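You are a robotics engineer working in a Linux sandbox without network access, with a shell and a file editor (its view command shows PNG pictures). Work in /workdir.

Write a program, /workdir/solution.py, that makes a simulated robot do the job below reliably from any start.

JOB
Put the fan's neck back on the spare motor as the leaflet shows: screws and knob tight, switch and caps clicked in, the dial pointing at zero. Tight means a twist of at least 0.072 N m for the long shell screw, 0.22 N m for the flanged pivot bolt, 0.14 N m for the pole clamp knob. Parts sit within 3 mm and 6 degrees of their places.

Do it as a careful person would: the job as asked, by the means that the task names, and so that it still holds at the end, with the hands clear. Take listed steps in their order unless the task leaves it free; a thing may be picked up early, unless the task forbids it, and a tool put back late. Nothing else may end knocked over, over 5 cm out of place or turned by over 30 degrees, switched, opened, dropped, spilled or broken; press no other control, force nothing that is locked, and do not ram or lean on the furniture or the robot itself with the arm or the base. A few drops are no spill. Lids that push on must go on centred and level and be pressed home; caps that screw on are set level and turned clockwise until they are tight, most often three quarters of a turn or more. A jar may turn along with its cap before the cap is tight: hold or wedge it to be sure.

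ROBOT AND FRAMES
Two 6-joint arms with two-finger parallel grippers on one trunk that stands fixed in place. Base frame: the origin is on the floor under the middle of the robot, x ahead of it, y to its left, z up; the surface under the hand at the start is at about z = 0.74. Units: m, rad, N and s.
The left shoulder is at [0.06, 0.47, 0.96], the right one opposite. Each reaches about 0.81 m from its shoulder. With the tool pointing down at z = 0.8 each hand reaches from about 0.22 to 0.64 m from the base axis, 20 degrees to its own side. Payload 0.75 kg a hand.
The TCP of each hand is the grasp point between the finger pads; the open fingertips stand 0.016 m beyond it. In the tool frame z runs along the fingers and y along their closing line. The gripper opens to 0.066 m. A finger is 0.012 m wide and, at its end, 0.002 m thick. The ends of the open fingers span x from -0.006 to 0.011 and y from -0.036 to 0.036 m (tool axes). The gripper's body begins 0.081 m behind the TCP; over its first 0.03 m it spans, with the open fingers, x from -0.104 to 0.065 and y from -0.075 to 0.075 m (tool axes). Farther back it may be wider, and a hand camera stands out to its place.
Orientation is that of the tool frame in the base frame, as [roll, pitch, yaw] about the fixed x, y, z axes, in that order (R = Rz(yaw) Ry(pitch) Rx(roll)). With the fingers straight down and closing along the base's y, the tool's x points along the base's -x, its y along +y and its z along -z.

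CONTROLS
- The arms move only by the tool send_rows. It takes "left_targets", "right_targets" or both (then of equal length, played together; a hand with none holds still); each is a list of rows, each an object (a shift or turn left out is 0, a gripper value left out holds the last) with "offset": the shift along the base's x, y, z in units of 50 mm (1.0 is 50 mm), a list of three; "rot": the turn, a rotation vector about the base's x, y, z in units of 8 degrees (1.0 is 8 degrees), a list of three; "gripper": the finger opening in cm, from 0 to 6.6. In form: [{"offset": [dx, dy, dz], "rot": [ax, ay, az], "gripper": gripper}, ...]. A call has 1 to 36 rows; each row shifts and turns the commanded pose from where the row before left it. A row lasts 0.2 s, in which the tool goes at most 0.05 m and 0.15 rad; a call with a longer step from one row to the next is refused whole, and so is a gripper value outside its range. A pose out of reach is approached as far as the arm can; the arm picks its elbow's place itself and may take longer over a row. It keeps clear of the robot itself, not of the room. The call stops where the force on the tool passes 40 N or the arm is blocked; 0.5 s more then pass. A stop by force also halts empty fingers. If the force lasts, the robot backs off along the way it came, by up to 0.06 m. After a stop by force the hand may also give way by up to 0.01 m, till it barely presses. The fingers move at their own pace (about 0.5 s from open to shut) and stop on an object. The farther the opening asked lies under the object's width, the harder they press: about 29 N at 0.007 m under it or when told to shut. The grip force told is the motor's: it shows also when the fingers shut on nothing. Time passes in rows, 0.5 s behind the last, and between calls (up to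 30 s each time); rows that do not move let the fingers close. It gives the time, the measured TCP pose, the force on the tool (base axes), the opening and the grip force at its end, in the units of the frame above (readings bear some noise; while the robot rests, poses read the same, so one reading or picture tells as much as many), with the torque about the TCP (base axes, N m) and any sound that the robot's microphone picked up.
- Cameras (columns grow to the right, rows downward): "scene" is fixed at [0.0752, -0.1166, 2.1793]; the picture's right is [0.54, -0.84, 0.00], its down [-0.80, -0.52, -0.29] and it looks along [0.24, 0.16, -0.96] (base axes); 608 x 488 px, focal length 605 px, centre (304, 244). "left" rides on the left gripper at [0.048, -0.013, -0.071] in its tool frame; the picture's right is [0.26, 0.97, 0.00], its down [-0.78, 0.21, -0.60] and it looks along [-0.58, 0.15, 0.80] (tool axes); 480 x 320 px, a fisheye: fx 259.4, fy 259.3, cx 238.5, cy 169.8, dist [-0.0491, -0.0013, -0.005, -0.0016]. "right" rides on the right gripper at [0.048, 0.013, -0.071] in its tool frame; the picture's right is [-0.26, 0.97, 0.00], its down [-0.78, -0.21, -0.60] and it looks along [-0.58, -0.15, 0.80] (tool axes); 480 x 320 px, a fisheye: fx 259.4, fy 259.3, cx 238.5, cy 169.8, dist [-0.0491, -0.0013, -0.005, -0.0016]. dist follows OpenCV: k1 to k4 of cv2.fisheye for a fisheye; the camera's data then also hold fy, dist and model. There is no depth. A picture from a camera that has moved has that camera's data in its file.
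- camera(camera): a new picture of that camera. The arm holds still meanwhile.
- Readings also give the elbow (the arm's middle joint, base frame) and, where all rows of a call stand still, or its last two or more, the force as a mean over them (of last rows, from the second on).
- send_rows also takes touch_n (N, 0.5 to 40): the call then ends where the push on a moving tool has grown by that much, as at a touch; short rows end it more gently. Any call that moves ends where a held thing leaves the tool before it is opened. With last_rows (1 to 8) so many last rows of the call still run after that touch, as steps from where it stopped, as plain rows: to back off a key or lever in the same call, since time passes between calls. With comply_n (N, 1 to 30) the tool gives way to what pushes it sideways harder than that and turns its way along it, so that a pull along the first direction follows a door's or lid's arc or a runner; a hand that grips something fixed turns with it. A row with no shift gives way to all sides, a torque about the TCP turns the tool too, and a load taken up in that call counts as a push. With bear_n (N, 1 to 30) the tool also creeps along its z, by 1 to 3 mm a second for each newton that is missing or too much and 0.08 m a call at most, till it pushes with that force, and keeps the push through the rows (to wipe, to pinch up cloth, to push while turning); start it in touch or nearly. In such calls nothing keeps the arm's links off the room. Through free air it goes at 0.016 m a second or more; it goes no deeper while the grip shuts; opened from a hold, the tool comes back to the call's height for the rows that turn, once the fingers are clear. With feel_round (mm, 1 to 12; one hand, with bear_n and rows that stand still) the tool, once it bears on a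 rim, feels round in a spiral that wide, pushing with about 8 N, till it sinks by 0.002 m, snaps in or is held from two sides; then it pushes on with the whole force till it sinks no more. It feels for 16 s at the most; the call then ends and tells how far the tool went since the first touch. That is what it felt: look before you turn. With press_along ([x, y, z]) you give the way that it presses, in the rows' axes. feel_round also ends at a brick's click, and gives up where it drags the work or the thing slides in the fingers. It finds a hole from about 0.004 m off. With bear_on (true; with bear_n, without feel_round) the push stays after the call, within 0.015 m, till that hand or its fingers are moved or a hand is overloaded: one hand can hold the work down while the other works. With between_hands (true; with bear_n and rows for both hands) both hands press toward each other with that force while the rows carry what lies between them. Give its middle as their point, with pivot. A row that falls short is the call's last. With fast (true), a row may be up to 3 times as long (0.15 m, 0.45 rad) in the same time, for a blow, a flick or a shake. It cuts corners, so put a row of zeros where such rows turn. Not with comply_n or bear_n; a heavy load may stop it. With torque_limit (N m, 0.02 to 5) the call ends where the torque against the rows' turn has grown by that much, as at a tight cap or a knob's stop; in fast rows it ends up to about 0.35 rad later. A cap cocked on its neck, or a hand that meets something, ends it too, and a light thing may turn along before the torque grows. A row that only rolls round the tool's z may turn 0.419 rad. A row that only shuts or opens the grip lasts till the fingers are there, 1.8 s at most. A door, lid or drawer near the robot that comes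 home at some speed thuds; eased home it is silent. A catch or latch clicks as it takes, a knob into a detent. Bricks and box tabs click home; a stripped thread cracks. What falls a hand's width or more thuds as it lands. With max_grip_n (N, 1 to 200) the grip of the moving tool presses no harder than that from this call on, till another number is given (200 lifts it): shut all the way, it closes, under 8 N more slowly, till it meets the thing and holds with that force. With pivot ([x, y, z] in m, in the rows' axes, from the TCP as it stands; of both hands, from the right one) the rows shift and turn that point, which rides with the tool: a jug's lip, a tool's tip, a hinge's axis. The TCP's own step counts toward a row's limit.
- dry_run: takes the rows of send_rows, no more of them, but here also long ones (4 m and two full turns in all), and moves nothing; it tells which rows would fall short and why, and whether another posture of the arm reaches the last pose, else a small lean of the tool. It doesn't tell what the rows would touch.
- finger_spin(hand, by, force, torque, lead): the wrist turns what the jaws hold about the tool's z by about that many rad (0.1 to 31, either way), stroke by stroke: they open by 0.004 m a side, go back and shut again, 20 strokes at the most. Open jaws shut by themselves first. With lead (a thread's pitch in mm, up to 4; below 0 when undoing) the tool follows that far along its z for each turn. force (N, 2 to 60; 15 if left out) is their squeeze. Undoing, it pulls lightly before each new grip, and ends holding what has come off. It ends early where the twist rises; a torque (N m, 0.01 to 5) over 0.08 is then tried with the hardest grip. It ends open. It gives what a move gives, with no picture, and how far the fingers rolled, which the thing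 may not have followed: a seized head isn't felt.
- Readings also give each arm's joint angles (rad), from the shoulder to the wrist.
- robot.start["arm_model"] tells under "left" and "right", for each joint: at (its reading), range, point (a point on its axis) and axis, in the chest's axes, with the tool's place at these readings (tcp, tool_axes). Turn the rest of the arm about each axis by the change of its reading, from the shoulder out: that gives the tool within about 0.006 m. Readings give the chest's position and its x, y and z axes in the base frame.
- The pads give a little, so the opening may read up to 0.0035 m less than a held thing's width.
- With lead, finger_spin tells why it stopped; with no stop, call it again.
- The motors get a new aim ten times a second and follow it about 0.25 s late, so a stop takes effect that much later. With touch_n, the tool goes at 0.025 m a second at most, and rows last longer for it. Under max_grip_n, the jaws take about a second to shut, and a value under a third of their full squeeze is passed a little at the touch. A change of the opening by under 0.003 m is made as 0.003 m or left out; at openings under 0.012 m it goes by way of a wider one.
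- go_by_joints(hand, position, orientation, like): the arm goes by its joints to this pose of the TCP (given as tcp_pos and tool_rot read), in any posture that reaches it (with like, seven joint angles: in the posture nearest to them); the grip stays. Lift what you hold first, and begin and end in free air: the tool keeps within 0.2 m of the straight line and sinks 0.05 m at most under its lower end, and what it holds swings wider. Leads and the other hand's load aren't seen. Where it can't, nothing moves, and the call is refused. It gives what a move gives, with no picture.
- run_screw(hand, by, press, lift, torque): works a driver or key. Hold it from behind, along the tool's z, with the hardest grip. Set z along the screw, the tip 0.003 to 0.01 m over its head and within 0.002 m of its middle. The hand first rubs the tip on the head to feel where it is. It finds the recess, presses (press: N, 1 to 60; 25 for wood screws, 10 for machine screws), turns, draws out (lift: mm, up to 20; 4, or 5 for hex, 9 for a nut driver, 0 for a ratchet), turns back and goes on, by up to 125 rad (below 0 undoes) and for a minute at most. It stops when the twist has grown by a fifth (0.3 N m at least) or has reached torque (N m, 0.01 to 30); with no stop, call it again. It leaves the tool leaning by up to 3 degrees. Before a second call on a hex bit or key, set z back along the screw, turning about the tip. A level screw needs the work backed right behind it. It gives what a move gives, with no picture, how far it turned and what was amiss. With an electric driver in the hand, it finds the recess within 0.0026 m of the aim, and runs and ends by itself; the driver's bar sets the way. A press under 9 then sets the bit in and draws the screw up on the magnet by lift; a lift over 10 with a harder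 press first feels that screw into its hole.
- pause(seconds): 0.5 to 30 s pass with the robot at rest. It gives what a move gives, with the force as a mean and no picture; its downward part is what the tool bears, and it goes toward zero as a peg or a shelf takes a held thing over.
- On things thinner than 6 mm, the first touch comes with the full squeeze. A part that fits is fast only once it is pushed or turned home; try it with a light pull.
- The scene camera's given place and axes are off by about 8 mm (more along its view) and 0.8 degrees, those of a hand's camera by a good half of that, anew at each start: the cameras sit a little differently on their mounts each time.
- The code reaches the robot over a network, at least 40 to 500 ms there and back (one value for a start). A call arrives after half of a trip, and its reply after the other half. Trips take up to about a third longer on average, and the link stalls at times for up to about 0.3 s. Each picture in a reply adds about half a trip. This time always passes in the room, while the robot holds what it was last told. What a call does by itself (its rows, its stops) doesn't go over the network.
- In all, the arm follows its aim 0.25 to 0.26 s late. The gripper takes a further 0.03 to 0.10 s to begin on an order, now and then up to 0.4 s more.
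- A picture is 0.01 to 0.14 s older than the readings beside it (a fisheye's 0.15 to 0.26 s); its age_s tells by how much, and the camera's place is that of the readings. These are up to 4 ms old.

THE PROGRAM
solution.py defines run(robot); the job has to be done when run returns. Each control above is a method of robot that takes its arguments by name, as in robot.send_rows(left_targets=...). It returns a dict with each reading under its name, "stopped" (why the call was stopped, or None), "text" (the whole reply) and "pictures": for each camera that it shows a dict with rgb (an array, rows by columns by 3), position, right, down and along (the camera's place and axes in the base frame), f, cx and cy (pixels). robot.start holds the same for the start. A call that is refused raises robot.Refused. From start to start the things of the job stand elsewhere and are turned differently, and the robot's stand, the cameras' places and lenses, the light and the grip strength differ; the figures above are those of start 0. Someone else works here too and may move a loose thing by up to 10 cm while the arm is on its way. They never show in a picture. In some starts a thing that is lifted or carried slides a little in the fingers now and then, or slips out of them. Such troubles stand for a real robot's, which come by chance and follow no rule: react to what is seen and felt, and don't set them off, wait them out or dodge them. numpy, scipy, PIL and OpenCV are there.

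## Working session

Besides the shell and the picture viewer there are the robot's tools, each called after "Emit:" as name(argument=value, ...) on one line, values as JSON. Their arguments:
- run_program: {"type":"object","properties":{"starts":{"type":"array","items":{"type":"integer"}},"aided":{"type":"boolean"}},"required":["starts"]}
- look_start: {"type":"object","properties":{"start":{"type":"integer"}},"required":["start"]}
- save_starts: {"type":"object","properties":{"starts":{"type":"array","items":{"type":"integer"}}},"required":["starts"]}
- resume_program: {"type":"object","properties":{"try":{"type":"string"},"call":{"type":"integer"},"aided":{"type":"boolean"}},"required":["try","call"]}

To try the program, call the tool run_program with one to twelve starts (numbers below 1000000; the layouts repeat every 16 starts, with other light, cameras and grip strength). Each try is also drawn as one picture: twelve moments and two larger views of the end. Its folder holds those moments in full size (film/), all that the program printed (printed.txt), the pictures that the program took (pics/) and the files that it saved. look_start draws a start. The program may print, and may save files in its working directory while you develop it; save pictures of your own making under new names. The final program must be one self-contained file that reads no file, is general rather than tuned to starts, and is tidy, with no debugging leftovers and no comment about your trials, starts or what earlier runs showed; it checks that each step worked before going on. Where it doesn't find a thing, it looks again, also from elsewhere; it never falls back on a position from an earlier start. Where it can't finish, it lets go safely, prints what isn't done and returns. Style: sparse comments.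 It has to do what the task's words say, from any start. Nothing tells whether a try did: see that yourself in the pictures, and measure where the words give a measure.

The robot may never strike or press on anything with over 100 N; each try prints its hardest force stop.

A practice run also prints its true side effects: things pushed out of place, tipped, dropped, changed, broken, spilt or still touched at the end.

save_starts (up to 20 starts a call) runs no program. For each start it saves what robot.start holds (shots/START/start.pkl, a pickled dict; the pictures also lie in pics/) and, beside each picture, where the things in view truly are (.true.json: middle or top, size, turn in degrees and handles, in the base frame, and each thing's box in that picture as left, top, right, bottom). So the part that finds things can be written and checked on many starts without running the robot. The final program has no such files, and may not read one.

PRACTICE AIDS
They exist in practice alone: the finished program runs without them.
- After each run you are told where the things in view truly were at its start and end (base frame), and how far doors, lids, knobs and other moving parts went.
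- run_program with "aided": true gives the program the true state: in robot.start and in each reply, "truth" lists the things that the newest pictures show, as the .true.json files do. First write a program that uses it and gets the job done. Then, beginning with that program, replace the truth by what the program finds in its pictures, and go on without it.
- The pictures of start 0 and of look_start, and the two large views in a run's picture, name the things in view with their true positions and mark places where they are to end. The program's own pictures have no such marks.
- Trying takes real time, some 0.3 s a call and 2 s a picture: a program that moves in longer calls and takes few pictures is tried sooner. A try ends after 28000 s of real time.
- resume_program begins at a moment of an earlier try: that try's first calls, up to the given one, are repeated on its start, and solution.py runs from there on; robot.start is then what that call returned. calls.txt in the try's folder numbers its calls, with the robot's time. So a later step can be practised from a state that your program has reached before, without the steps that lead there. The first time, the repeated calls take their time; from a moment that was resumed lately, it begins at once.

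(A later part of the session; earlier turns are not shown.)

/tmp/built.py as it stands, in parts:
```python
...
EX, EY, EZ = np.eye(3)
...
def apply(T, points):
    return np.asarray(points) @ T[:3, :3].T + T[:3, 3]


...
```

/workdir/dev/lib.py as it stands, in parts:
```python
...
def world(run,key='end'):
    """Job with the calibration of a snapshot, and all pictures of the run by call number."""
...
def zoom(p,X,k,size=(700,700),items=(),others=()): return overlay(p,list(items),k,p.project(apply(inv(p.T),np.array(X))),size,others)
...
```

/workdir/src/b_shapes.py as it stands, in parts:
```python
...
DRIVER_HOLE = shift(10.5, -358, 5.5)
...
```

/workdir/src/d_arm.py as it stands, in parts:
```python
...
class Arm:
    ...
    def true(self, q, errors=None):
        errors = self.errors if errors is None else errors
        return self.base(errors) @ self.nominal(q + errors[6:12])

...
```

View /workdir/runs/029_start52/film.png

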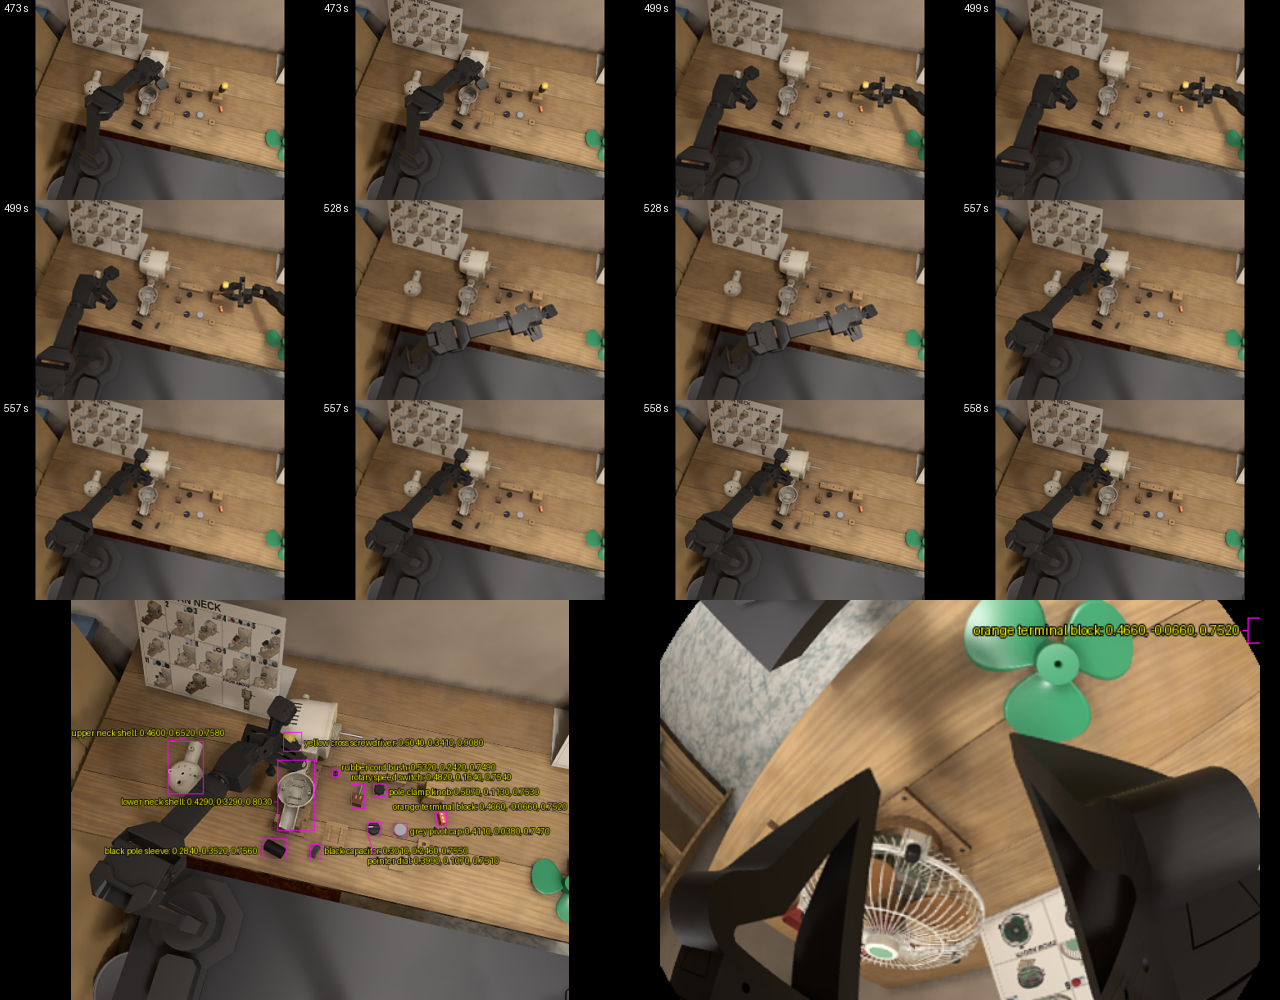

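View /workdir/v/a.png

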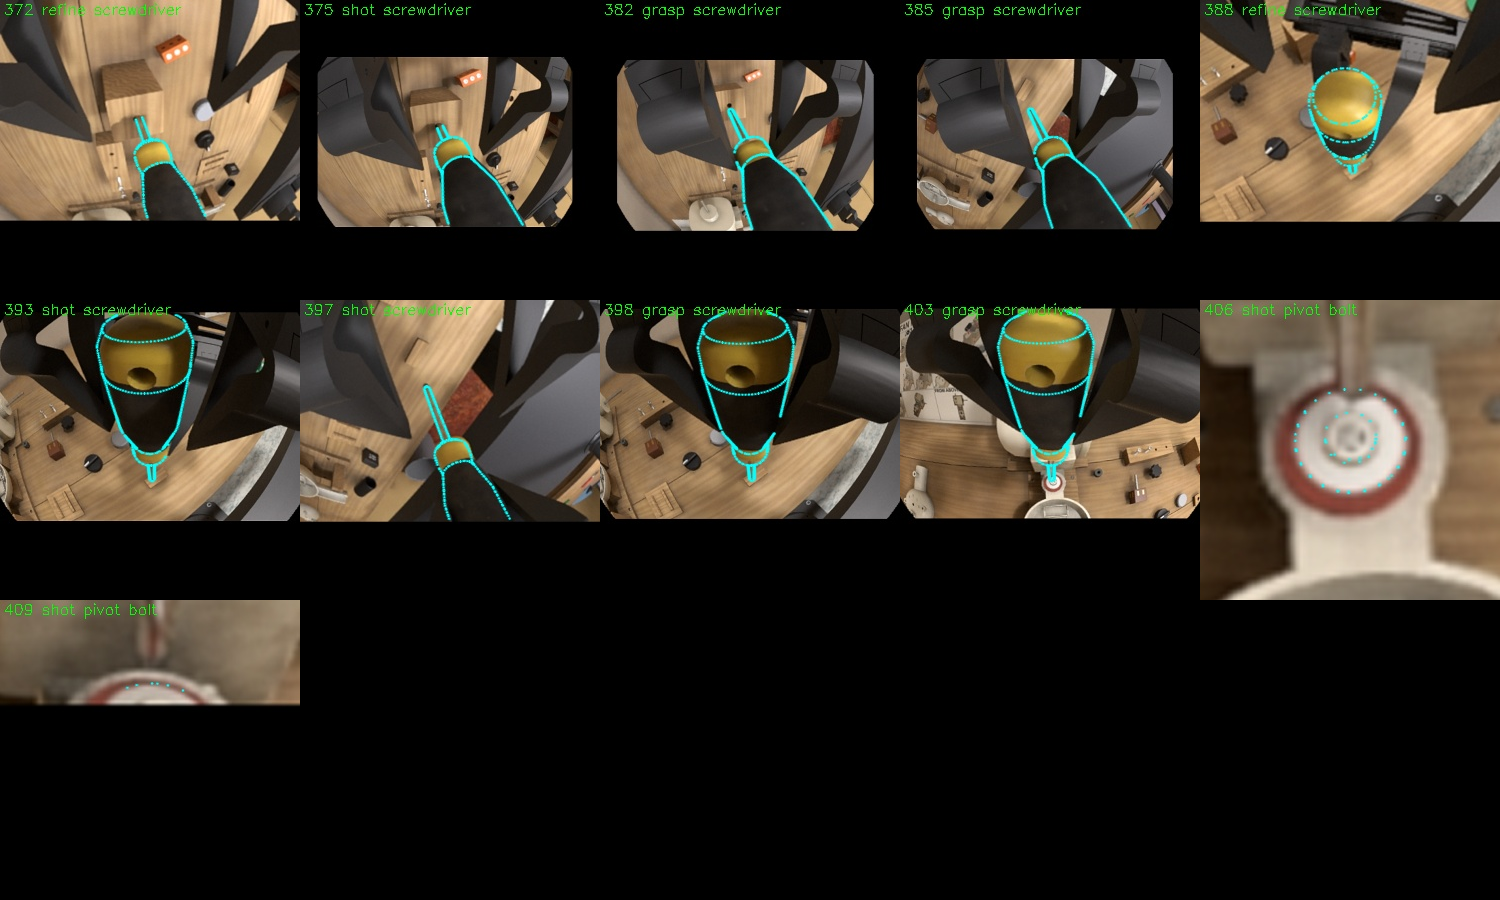

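```bash
cd /workdir/dev; cat aid.py lib.py; cat ../src/c_vision.py; ls ../runs/029_start52/pics; tail -8 ../runs/029_start52/calls.txt | cut -c1-400
```

```text
NAMES={'toothed tilt ring':'ring','red fibre washer':'washer','grey pivot cap':'cap','black capacitor':'capacitor','orange terminal block':'terminal','black pole sleeve':'sleeve','rotary speed switch':'switch','pointer dial':'dial','lower neck shell':'lower','upper neck shell':'upper','rubber cord bush':'bush','flanged pivot bolt':'bolt','pole clamp knob':'knob'}
def true_bench(truth):
    c=[t for t in truth if 'driver' in t['name']][0]['centre']; return pose([0.51+round((c[0]-0.519)*20)/20,0.13+round((c[1]+0.225)*20)/20,TABLE])
def true_pose(t,part,yaw=None):
    k=NAMES.get(t['name'],'screw'); R=turn(EZ,t['yaw'] if yaw is None else yaw)@turn(EY,t['tilt'])
    if k in('lower','upper'): R=R@turn(EZ,90)
    if k=='dial': R=R@turn(EZ,180)
    if k=='sleeve': R=turn(EZ,t['yaw']+90)@turn(EY,90)
    return pose(t['centre'])@R@pose(-part.shape.middle)
def fill(room,truth,B=None):
    B0=true_bench(truth); room.bench.T=B=B0 if B is None else B
    for t in truth:
        if t['name'] in NAMES: p=room.parts[NAMES[t['name']]]; p.T=B@inv(B0)@true_pose(t,p)
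    room.parts['screw1'].T=B@shift(45,-172,4); room.parts['screw2'].T=B@shift(45,-200,4)
import glob,re,sys,time,pickle,json,os
sys.path.insert(0,'/workdir/dev')
def source(): return re.sub(r'~(?=-?\d)','',''.join(open(f).read() for f in sorted(glob.glob('/workdir/src/[a-y]_*.py'))))
open('/tmp/built.py','w').write(source()); exec(compile(source(),'/tmp/built.py','exec'))
def note(*a): pass
from tl import ld,tagged,grid,lab,show
np.set_printoptions(linewidth=220,suppress=True,precision=2)
class Stub:
    class Refused(Exception): pass
    def __init__(s,start): s.start=start; s.next=None
    def camera(s,camera): return {'pictures':{camera:s.next}}
def replay(arm,d):
    arm.robot.next=d; arm.width=d['read'][arm.side+'_width']; return arm.picture()
def overlay(p,items,k=2,crop=None,size=None,others=()):
    uv=[p.trace(p.visible(sh,T,[it for j,it in enumerate(items) if j!=i]+list(others),1.5 if k>4 else 3),T)[0] for i,(sh,T) in enumerate(items)]
    uv=np.vstack(uv) if uv else np.zeros((0,2))
    H,W=p.rgb.shape[:2]; c=np.array([(W-1)/2,(H-1)/2]) if crop is None else np.array(crop); size=size or (int(W*k),int(H*k))
    M=np.array([[-k,0,size[0]/2+k*c[0]],[0,-k,size[1]/2+k*c[1]]],float)
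    im=cv2.warpAffine(p.rgb[:,:,::-1].copy(),M,size,flags=cv2.INTER_CUBIC)
    for q in uv@M[:,:2].T+M[:,2]: cv2.circle(im,tuple(np.round(q*8).astype(int)),6,(255,255,0),-1,cv2.LINE_AA,3)
    return im
exec(open('/workdir/dev/aid.py').read())
def shot(s):
    d=pickle.load(open(f'/workdir/shots/{s}/start.pkl','rb')); T={}
    for k in ('scene','left','right'):
        for t in json.load(open(f'/workdir/shots/{s}/pics/000_{k}.true.json'))['things']: T[t['name']]=t
    return d,list(T.values())
def calls(run):
    f=open(glob.glob('/workdir/runs/'+run)[0]+'/calls.pkl','rb'); L=[]
    try:
        while True: L.append(pickle.load(f))
    except (EOFError,pickle.UnpicklingError): return L
def world(run,key='end'):
    """Job with the calibration of a snapshot, and all pictures of the run by call number."""
    d=glob.glob('/workdir/runs/'+run)[0]; S=pickle.load(open(f'{d}/state_{key}.pkl','rb')); job=Job(Stub(S['start'])); job.bench.T=S['bench']
    for k,v in S['parts'].items(): job.parts[k].T,job.parts[k].sure,job.parts[k].fitted=(*v,False)[:3]
    job.leaflet.T=S.get('leaflet'); job.driver.T=S.get('driver',job.bench.T@DRIVER_HOLE); job.truth=S.get('truth')
    for a,x in zip(job.arms,S['arms']): a.__dict__.update(x)
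    P={}
    for n,name,k,r in calls(run):
        if name=='camera' and k['camera']!='scene':
            a=job.arms[k['camera']=='right']; a.read(last); a.robot.next=r['pictures'][a.side]; P[n]=a.picture(); P[n].truth=r.get('truth')
        elif 'clock' in r: last=r
    return job,P
def zoom(p,X,k,size=(700,700),items=(),others=()): return overlay(p,list(items),k,p.project(apply(inv(p.T),np.array(X))),size,others)
def rec(s):
    job,P=world(f'02[12]_start{s}'); job.truth=pickle.load(open(glob.glob(f'/workdir/runs/02[12]_start{s}')[0]+'/state_end.pkl','rb'))['truth']; return job,list(P.values())


# ---------------------------------------------------------------- pictures

GAMMA = 2.2
BINS = 8
DRAWS = np.random.default_rng(0).standard_normal((1500, 6))
DRAWS[0] = 0
WIDE_SEARCH = dict(blurs=(8, 4, 2, 1), reaches=(5, 3, 2, 1.5))


def frame_of(data):
    U, _, V = np.linalg.svd(np.array([data["right"], data["down"], data["along"]]).T)
    return pose(data["position"], U @ V)


class Picture:
    """A fisheye picture. T is the camera's pose; blockers are shapes that ride with it."""

    def __init__(self, data):
        self.rgb = np.ascontiguousarray(data["rgb"])
        self.f, self.c, self.k = np.array([data["f"], data["fy"]]), np.array([data["cx"], data["cy"]]), data["dist"]
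        self.T = frame_of(data)
        self.light = cv2.GaussianBlur(cv2.LUT(self.rgb, (np.arange(256, dtype="f4") / 255) ** GAMMA), (0, 0), 0.6)
        self.size = np.array(self.rgb.shape[1::-1])
        self.blockers, self.maps = [], {}

    def stretch(self, theta):
        u, k = np.minimum(theta, 1.35) ** 2, self.k
        return 1 + u * (k[0] + u * (k[1] + u * (k[2] + u * k[3])))

    def project(self, X):
        r = np.hypot(X[..., 0], X[..., 1]) + 1e-12
        theta = np.arctan2(r, X[..., 2])
        return X[..., :2] * (theta * self.stretch(theta) / r)[..., None] * self.f + self.c

    def rays(self, uv):
        m = (np.asarray(uv, float) - self.c) / self.f
        theta = r = np.linalg.norm(m, axis=-1, keepdims=True) + 1e-12
        for _ in range(10):
            theta = r / self.stretch(theta)
        return np.concatenate([m / r * np.sin(theta), np.cos(theta)], -1)

    def inside(self, uv, margin=3):
        return ((uv > margin) & (uv < self.size - 1 - margin)).all(-1) & (((uv - self.c) ** 2).sum(-1) < self.f[0] ** 2)

    def flow(self, X):
        """How the pixels of points move with a twist given in the camera's frame."""
        G = np.stack([self.project(X + e * 1e-6) - self.project(X - e * 1e-6) for e in np.eye(3)], -1) / 2e-6
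        return np.concatenate([G, np.cross(X[:, None], G)], -1)

    def edge_map(self, blur):
        """Edge strength, 0 to 255, for each direction of the gradient."""
        if 0 not in self.maps:
            image = cv2.GaussianBlur(self.rgb.astype("f4"), (0, 0), 0.7)
            gx, gy = cv2.Scharr(image, -1, 1, 0, scale=1 / 32), cv2.Scharr(image, -1, 0, 1, scale=1 / 32)
            ones = np.ones((1, 3), "f4")
            power, phase = cv2.cartToPolar(cv2.transform(gx * gx - gy * gy, ones), cv2.transform(2 * gx * gy, ones))
            strength = power / (power + 20 + 0.7 * cv2.blur(power, (7, 7)))
            turns = np.arange(BINS, dtype="f4") * np.float32(2 * np.pi / BINS)
            self.maps[0] = np.array([(255 * strength * np.maximum(0, np.cos(phase - a)) ** 2).astype("u1") for a in turns])
        if blur not in self.maps:
            disc = cv2.getStructuringElement(cv2.MORPH_ELLIPSE, (2 * blur + 1,) * 2)
            self.maps[blur] = np.array([cv2.GaussianBlur(cv2.dilate(m, disc), (0, 0), 0.8 * blur) for m in self.maps[0]])
        return self.maps[blur]

    def support(self, uv, normals, blur):
        """Edge strength under pixels (..., n, 2) whose edges have the given normals (n, 2)."""
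        bins = np.round(np.arctan2(normals[..., 1], normals[..., 0]) * BINS / np.pi).astype(np.int32) % BINS
        u, v = (np.clip(uv[..., i] + 0.5, 0, self.size[i] - 1).astype(np.int32) for i in (0, 1))
        return self.edge_map(blur).take((bins * self.size[1] + v) * self.size[0] + u)

    def match(self, uv, normals, reach):
        """The offset of the likeliest edge along each normal, and how clear it is."""
        offsets = np.arange(-reach - 1, reach + 1.01, 0.5)
        along = normals[:, None, ::-1] * [1, -1]
        line_ = uv[:, None] + offsets[:, None] * normals[:, None]
        a, b, c = (cv2.remap(self.light, (line_ + s * along).astype("f4"), None, cv2.INTER_CUBIC, borderMode=cv2.BORDER_REPLICATE)
                   for s in (-1, 0, 1))
        mean = (a + b + c) / 3
        change = mean[:, 2:] - mean[:, :-2]
        across, aside = np.linalg.norm(change, axis=-1), np.linalg.norm(c - a, axis=-1)[:, 2:-2] / 2
        shown = np.linalg.norm(change * (np.maximum(mean[:, 1:-1], 0) + 0.003) ** (1 / GAMMA - 1), axis=-1)[:, 1:-1] * 255 / GAMMA
        before, here, after = across[:, :-2], across[:, 1:-1], across[:, 2:]
        merit = ((here > before) & (here >= after) & (here > 2 * aside) & (shown > 3)) * np.sqrt(shown)
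        best = np.arange(len(uv)), (merit * np.exp(-0.85 * (offsets[2:-2] / reach) ** 2)).argmax(1)
        bend = np.minimum(before[best] - 2 * here[best] + after[best], -1e-7)
        clear = (merit[best] > 0) * shown[best] / (shown[best] + 10)
        return np.where(clear > 0, offsets[2:-2][best[1]] + 0.25 * (before[best] - after[best]) / bend, 0), clear

    def hidden(self, X, others):
        """Which points (camera frame) lie behind one of the others, given as (shape, pose in the room)."""
        depth, rays, out = np.linalg.norm(X, axis=1), unit(X), np.zeros(len(X), bool)
        for shape, C in self.blockers + [(s, inv(self.T) @ T) for s, T in others]:
            middle = apply(C, shape.middle)
            nearest = np.clip(rays @ middle, 0, depth)[:, None] * rays
            ids = np.flatnonzero(~out & (((nearest - middle) ** 2).sum(1) < shape.radius ** 2))
            if len(ids):
                out[ids] = shape.hit(inv(C)[:3, 3], rays[ids] @ C[:3, :3]) < depth[ids] - 0.5 * MM
        return out

    def depth_map(self, backdrop, others):
        """How far each pixel sees, or zero where it doesn't end on the backdrop."""
        u, v = np.meshgrid(*(np.arange(1.5, n, 4) for n in self.size))
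        rays = self.rays(np.stack([u.ravel(), v.ravel()], 1))
        seen = [(s, inv(self.T) @ T) for s, T in [backdrop, *others]] + self.blockers
        depths = np.array([shape.hit(inv(C)[:3, 3], rays @ C[:3, :3]) for shape, C in seen], "f4")
        depth = np.where(depths[0] < depths.min(0) + 2 * MM, depths[0], 0).reshape(u.shape)
        depth = cv2.erode(depth, cv2.getStructuringElement(cv2.MORPH_CROSS, (3, 3)))
        return cv2.resize(depth, tuple(self.size.tolist()), interpolation=cv2.INTER_NEAREST)

    def pixels(self, points, depth):
        """Which points of the room show, their pixels as indices, and how far off they are."""
        X = apply(inv(self.T).astype("f4"), points.astype("f4"))
        far = np.sqrt((X * X).sum(1))
        ids = np.flatnonzero((far < 0.5) & (X[:, 2] > 0.5 * far))
        uv = self.project(X[ids])
        u, v = np.clip(uv + 0.5, 0, self.size - 1).astype(int).T
        shown = self.inside(uv) & (depth[v, u] > far[ids] - 6 * MM)
        return ids[shown], (v[shown], u[shown]), far[ids[shown]]

    def tints(self, bare):
        """For each pixel how unlike wood it is, how red and how bright, given pixels that mostly show the bare table."""
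        r, g, b = cv2.split(cv2.GaussianBlur(GAMMA * np.log(self.rgb.astype("f4") + 4), (0, 0), 0.7))
        warm, blue, bright = (v - np.median(v[bare]) for v in (r - g, b - g, g))
        grey, red = blue - 0.6 * warm, warm + 0.6 * blue
        return np.dstack([np.clip(np.maximum((grey - 0.08) / 0.4, (red - 0.07) / 0.2), 0, 1), red, bright])

    def visible(self, shape, T, others, apart=2.0):
        """Edge samples of a shape at pose T that this picture can show, some pixels apart."""
        C = inv(self.T) @ T
        eye = inv(C)[:3, 3]
        edges = shape.edges(eye)
        X = apply(C, edges[:, :3])
        uv = self.project(X)
        length = np.linalg.norm(self.project(X + edges[:, 3:] @ C[:3, :3].T * MM) - uv, axis=1)
        ids = np.flatnonzero((np.diff(np.floor(np.cumsum(np.r_[0, np.minimum(length / apart, 1)]))) > 0) & self.inside(uv))
        ids = ids[~self.hidden(X[ids], others)]
        if len(ids):
            ids = ids[shape.hit(eye, unit(edges[ids, :3] - eye)) > np.linalg.norm(X[ids], axis=1) - 0.1 * MM]
        return edges[ids]

    def trace(self, edges, T):
        """Pixels and normals of edge samples, and the pixels' flow with a twist in the shape's own frame."""
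        C = inv(self.T) @ T
        X = apply(C, edges[:, :3])
        uv = self.project(X)
        tangents = unit(self.project(X + edges[:, 3:] @ C[:3, :3].T * 1e-5) - uv)
        return uv, tangents[:, ::-1] * [1, -1], self.flow(X) @ adjoint(C)


class Fit:
    """Lays a shape on the edges in pictures, starting from pose T with covariance cov in the shape's frame."""

    def __init__(self, shape, T, cov, pictures, others, blurs=(1,), reaches=(3, 2, 1.5)):
        self.T, self.information, self.score, self.count = T, np.zeros((6, 6)), 0.0, 0
        values, vectors = np.linalg.eigh(cov)
        root = vectors * np.sqrt(np.maximum(values, 0))
        views = self.views(shape, pictures, others)
        for stage, blur in enumerate(blurs if views else ()):
            self.search(views, root * 0.45 ** stage, blur, 0.004 * (stage == 0))
        if views and max(np.abs(p.trace(e[:1], T)[0] - p.trace(e[:1], self.T)[0]).max() for p, e in views) > 3:
            views = self.views(shape, pictures, others)
        for reach in reaches if views else ():
            self.descend(views, reach, T, cov)

    def views(self, shape, pictures, others):
        found = [(p, p.visible(shape, self.T, others)) for p in pictures]
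        return [(p, edges) for p, edges in found if len(edges) > 5]

    def search(self, views, root, blur, penalty):
        twists = (DRAWS @ root.T).astype("f4")
        every = 1 + sum(len(edges) for _, edges in views) // 300
        total, count = 0, 0
        for picture, edges in views:
            uv, normals, flow = picture.trace(edges[::every], self.T)
            tried = (twists @ flow.reshape(-1, 6).T.astype("f4")).reshape(len(twists), -1, 2) + uv.astype("f4")
            total, count = total + picture.support(tried, normals, blur).sum(1), count + len(uv)
        self.T = self.T @ exp(twists[np.argmax(total / (255 * count) - penalty * (DRAWS ** 2).sum(1))].astype(float))

    def descend(self, views, reach, start, cov):
        rows = []
        for picture, edges in views:
            uv, normals, flow = picture.trace(edges, self.T)
            rows.append(np.c_[np.einsum("ni,nij->nj", normals, flow), np.stack(picture.match(uv, normals, reach), 1)])
        rows = np.vstack(rows)
        J, offset, clear = rows[:, :6], rows[:, 6], rows[:, 7]
        back, step = log(inv(self.T) @ start), np.zeros(6)
        for _ in range(4):
            weight = clear / (1 + ((offset - J @ step) / (0.3 * reach)) ** 2)
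            self.information = J.T @ (J * weight[:, None])
            step = back + np.linalg.solve(np.eye(6) + cov @ self.information, cov @ J.T @ (weight * (offset - J @ back)))
        self.T, self.count = self.T @ exp(step), len(rows)
        self.score = float(np.mean(clear * (np.abs(offset - J @ step) < 0.8)))
388_right.json
388_right.png
391_right.json
391_right.png
399_right.json
399_right.png
402_right.json
402_right.png
405_left.json
405_left.png
410_left.json
410_left.png
414_right.json
414_right.png
415_left.json
415_left.png
421_left.json
421_left.png
424_left.json
424_left.png
428_left.json
428_left.png
377 533.1 s go_by_joints
378 533.2 s camera
379 534.2 s send_rows
380 535.4 s send_rows
381 535.5 s camera
382 557.2 s run_screw
383 558.0 s go_by_joints
384 558.2 s camera
```

```bash
cd /workdir/dev; export OMP_NUM_THREADS=1 OPENBLAS_NUM_THREADS=1; cat > p13.py <<'E'
from lib import *
job,P=world('029_start52','over'); L,R=job.arms
print(sorted(P)); 
for n in P: print(n,[ (t['centre'],t['size'],t['yaw'],t['tilt']) for t in P[n].truth or [] if 'driver' in t['name']])
ims=[]
Tl=lambda n:L.true(P[n].q)@L.grasp
for n,T,k in ((397,Tl(398),4),(398,Tl(398),8),(403,Tl(403),8),(406,Tl(406),8)):
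    ims.append(zoom(P[n],apply(T,EZ*.03),k,(400,500)))
for n,T,k in ((397,Tl(398),4),(398,Tl(398),8),(403,Tl(403),8),(406,Tl(406),8)):
    ims.append(zoom(P[n],apply(T,EZ*.03),k,(400,500),[(job.driver.shape,T)])); print(n,apply(T,job.driver.shape.middle)*1e3,T[:3,3]*1e3)
print(job.bench.T)
cv2.imwrite('/workdir/v/a.png',np.vstack([np.hstack(ims[:4]),np.hstack(ims[4:])]))
E
python p13.py
```

```text
[372, 375, 382, 385, 388, 393, 397, 398, 403, 406, 409]
372 [([0.519, -0.025, 0.848], [0.204, 0.034, 0.031], 83.0, 86)]
375 [([0.519, -0.025, 0.848], [0.204, 0.034, 0.031], 83.0, 86)]
382 [([0.519, -0.025, 0.935], [0.204, 0.034, 0.031], 76.0, 86)]
385 [([0.297, 0.045, 0.91], [0.204, 0.034, 0.031], 112.0, 86)]
388 [([0.297, 0.045, 0.909], [0.204, 0.034, 0.031], 113.0, 86)]
393 [([0.297, 0.044, 0.908], [0.204, 0.034, 0.031], 115.0, 86)]
397 [([0.297, 0.045, 0.908], [0.204, 0.034, 0.031], 114.0, 86)]
398 [([0.297, 0.045, 0.908], [0.204, 0.034, 0.031], 114.0, 86)]
403 [([0.509, 0.334, 0.947], [0.204, 0.034, 0.031], 168.0, 87)]
406 [([0.511, 0.331, 0.934], [0.204, 0.034, 0.031], 172.0, 88)]
409 [([0.504, 0.341, 0.908], [0.204, 0.034, 0.031], -28.0, 102)]
397 [275.86  28.95 909.37] [274.96  31.71 806.91]
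398 [275.86  28.95 909.37] [274.96  31.71 806.91]
403 [499.83 310.39 948.55] [497.37 309.6  846.08]
406 [500.56 308.25 935.09] [499.7  306.76 832.61]
[[ 1.    0.04  0.    0.5 ]
 [-0.04  1.    0.    0.31]
 [ 0.    0.    1.    0.74]
 [ 0.    0.    0.    1.  ]]
```

View /workdir/v/a.png

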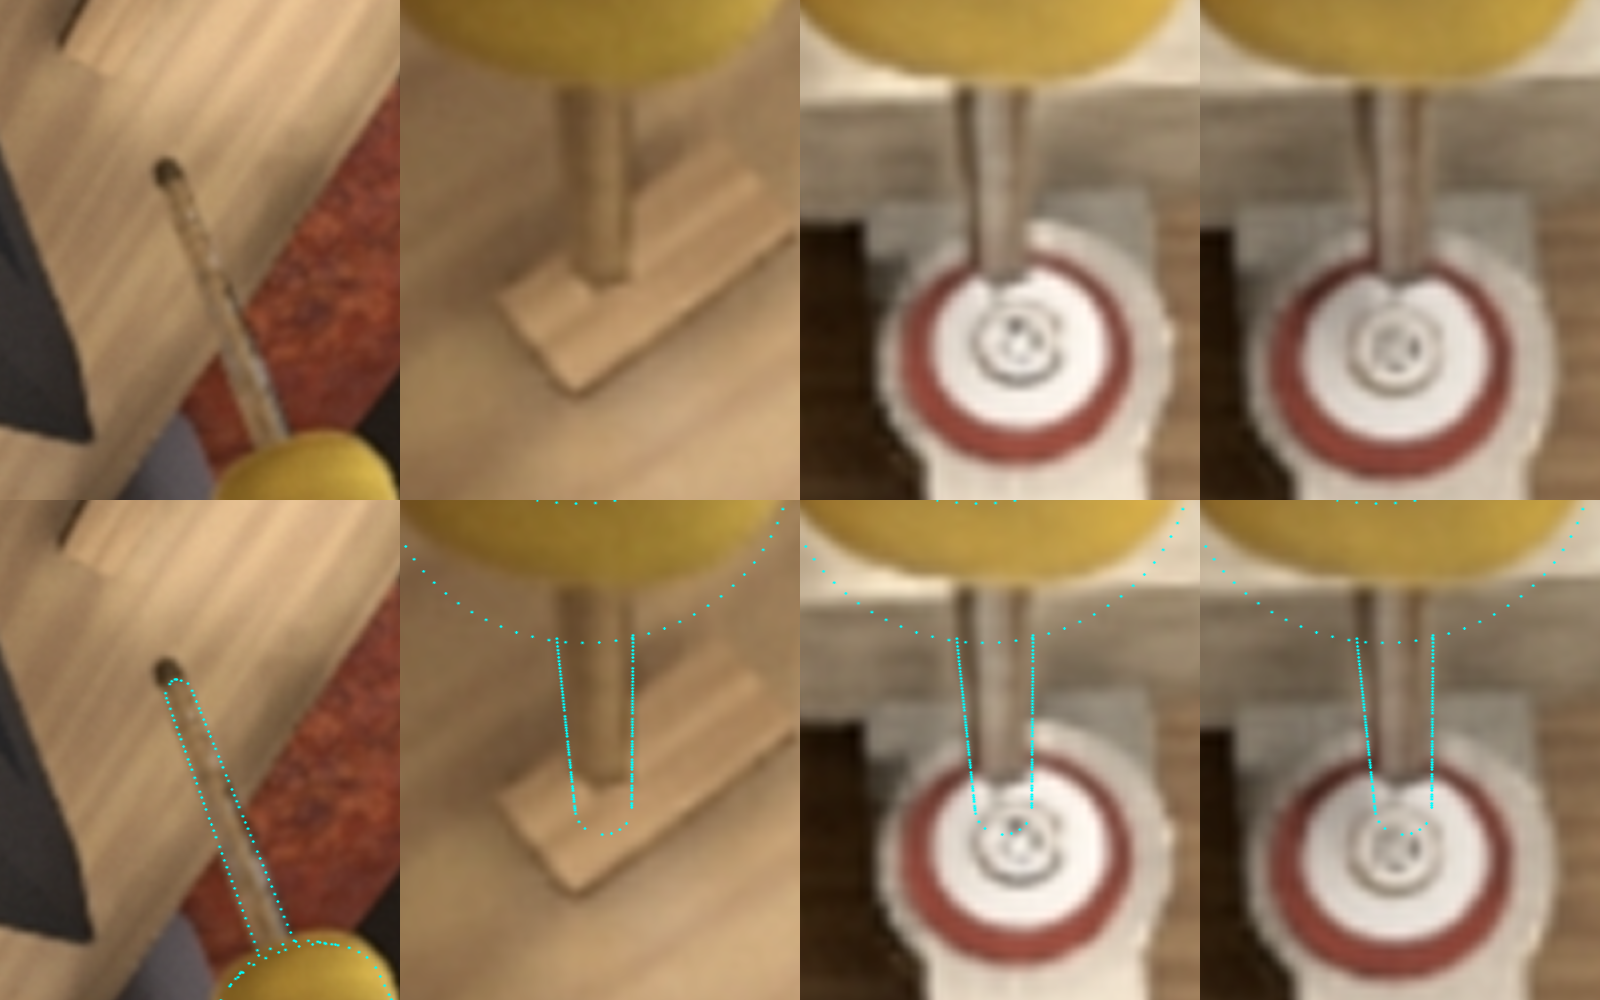

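```bash
cd /workdir/dev; export OMP_NUM_THREADS=1 OPENBLAS_NUM_THREADS=1; cat > p13.py <<'E'
from lib import *
job,P=world('029_start52','over'); L,R=job.arms
T=L.true(P[398].q)@L.grasp
ims=[zoom(P[372],apply(job.bench.T@DRIVER_HOLE,EZ*.13),3.5,(600,600)),zoom(P[385],apply(T,EZ*.125),2.5,(600,600)),zoom(P[397],apply(T,EZ*.11),3,(600,600)),
 zoom(P[388],apply(T,EZ*.16),4,(600,600)),zoom(P[393],apply(T,EZ*.16),2.3,(600,600)),zoom(P[398],apply(T,EZ*.16),2.3,(600,600))]
cv2.imwrite('/workdir/v/a.png',np.vstack([np.hstack(ims[:3]),np.hstack(ims[3:])]))
E
python p13.py; sed -n 1,124p ba.py | head -60
```

```text
from vis0 import *
import re,time
from scipy.spatial import cKDTree
np.set_printoptions(linewidth=200,suppress=True,precision=2)
SRC='/workdir/src/b_shapes.py'
class Models:
    def __init__(s):
        s.txt=open(SRC).read(); s.ms=list(re.finditer(r'~(-?\d+\.?\d*)',s.txt)); s.x=np.array([float(m[1]) for m in s.ms]); s.x0=s.x.copy()
        s.owner=[re.findall(r'def (\w+)_shape',s.txt[:m.start()])[-1] for m in s.ms]
        c=itertools.count(); s.g=dict(globals()); s.g['PP']=s.x; exec(re.sub(r'~(-?\d+\.?\d*)',lambda m:f'PP[{next(c)}]',s.txt),s.g)
        s.names=re.findall(r'def (\w+)_shape',s.txt); s.build()
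    def build(s): s.S={n:s.g[n+'_shape']() for n in s.names}
    def perturbed(s,free):
        out={n:[] for n in s.names}
        for i,n in enumerate(s.owner):
            if n in free:
                s.x[i]+=0.003; sh=s.g[n+'_shape'](); s.x[i]-=0.003
                for so in sh.solids: so.field=None
                out[n].append((i,sh))
        return out
    def save(s,sd=None):
        c=itertools.count(); open(SRC,'w').write(re.sub(r'~(-?\d+\.?\d*)',lambda m:'~%.1f'%s.x[next(c)],s.txt))
    def report(s,sd,free):
        for n in s.names:
            if n in free: print(n,' '.join('%.1f%s'%(s.x[i],'?' if sd[i]>0.3 else '')+('(%+.1f)'%(s.x[i]-s.x0[i]) if abs(s.x[i]-s.x0[i])>0.7 else '') for i,o in enumerate(s.owner) if o==n))
NAMES={'toothed tilt ring':'ring','red fibre washer':'washer','grey pivot cap':'cap','black capacitor':'capacitor','orange terminal block':'terminal','black pole sleeve':'sleeve','rotary speed switch':'switch','pointer dial':'dial','lower neck shell':'lower','upper neck shell':'upper','rubber cord bush':'bush','flanged pivot bolt':'bolt','pole clamp knob':'knob','long shell screw':'screw'}
def benchof(T): 
    c=T['yellow cross screwdriver']['centre']; return pose([0.515+round((c[0]-0.519)*20)/20,0.135+round((c[1]+0.225)*20)/20,TABLE])
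def world(T,S):
    W={}; B=benchof(T)
    for n in ('bench','stands','table'): W[n]=B
    for n,t in T.items():
        if n not in NAMES: continue
        k=NAMES[n]; R=turn(EZ,t['yaw'])@turn(EY,t['tilt'])
        if k in('lower','upper'): R=R@turn(EZ,90)
        if k=='sleeve': R=turn(EZ,t['yaw'])@turn(EX,90)
        if k=='screw' or (k in('bolt','switch','knob') and t['tilt'] not in(0,180)): continue
        W[k]=pose(t['centre'])@R@pose(-S[k].middle)
        if t['tilt']==0 and k!='sleeve' and t['foot_top_z'][0]==0.74: W[k][2,3]=TABLE
    W['screw']=B@shift(40,-177,4); W['screw_2']=B@shift(40,-205,4)
    return W
class Set:
    def __init__(s,run,st,M):
        L=ld(run,st); s.key=(run,st); s.start=L[0][2]; s.P=[Pic(p) for p in tagged(L) if p['hand']!='scene']; s.T={t['name']:t for t in L[0][2]['truth']}; s.W=world(s.T,M.S)
        for h in ('left','right'):
            Q=[p for p in s.P if p.d['hand']==h]
            if Q:
                m=fingermask(Q)
                for p in Q: p.mask=m
        for p in s.P: p.q=0;p.H=np.eye(6)
        try:
            W,Ts=pickle.load(open('/workdir/dev/state_%d_%d.pkl'%s.key,'rb')); s.W.update(W)
            for p,t in zip(s.P,Ts): p.T,p.q,p.H=t
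        except FileNotFoundError: pass
    def items(s,M): return [(M.S[n.split('_')[0]],W) for n,W in s.W.items()]
    def save(s): pickle.dump((s.W,[(p.T,p.q,p.H) for p in s.P]),open('/workdir/dev/state_%d_%d.pkl'%s.key,'wb'))
    def view(s,M,i,**k): p=s.P[i]; return lab(overlay(p,[(a,inv(p.T)@W) for a,W in s.items(M)],**k),(s.key[1],i,round(float(p.q),2)))
def seam(p,uv,n,R):
    o=np.arange(-R-2,R+2.01,0.5); g=np.log(cv2.remap(p.im,(uv[:,None]+o[:,None]*n[:,None]).astype('f4'),None,cv2.INTER_CUBIC).mean(-1).clip(1)+5)
    v=np.minimum(g[:,:-8],g[:,8:])-g[:,4:-4]; j=v.argmax(1)+4; i=np.arange(len(g)); j=j+np.stack([g[i,j-1],g[i,j],g[i,j+1]]).argmin(0)-1
```

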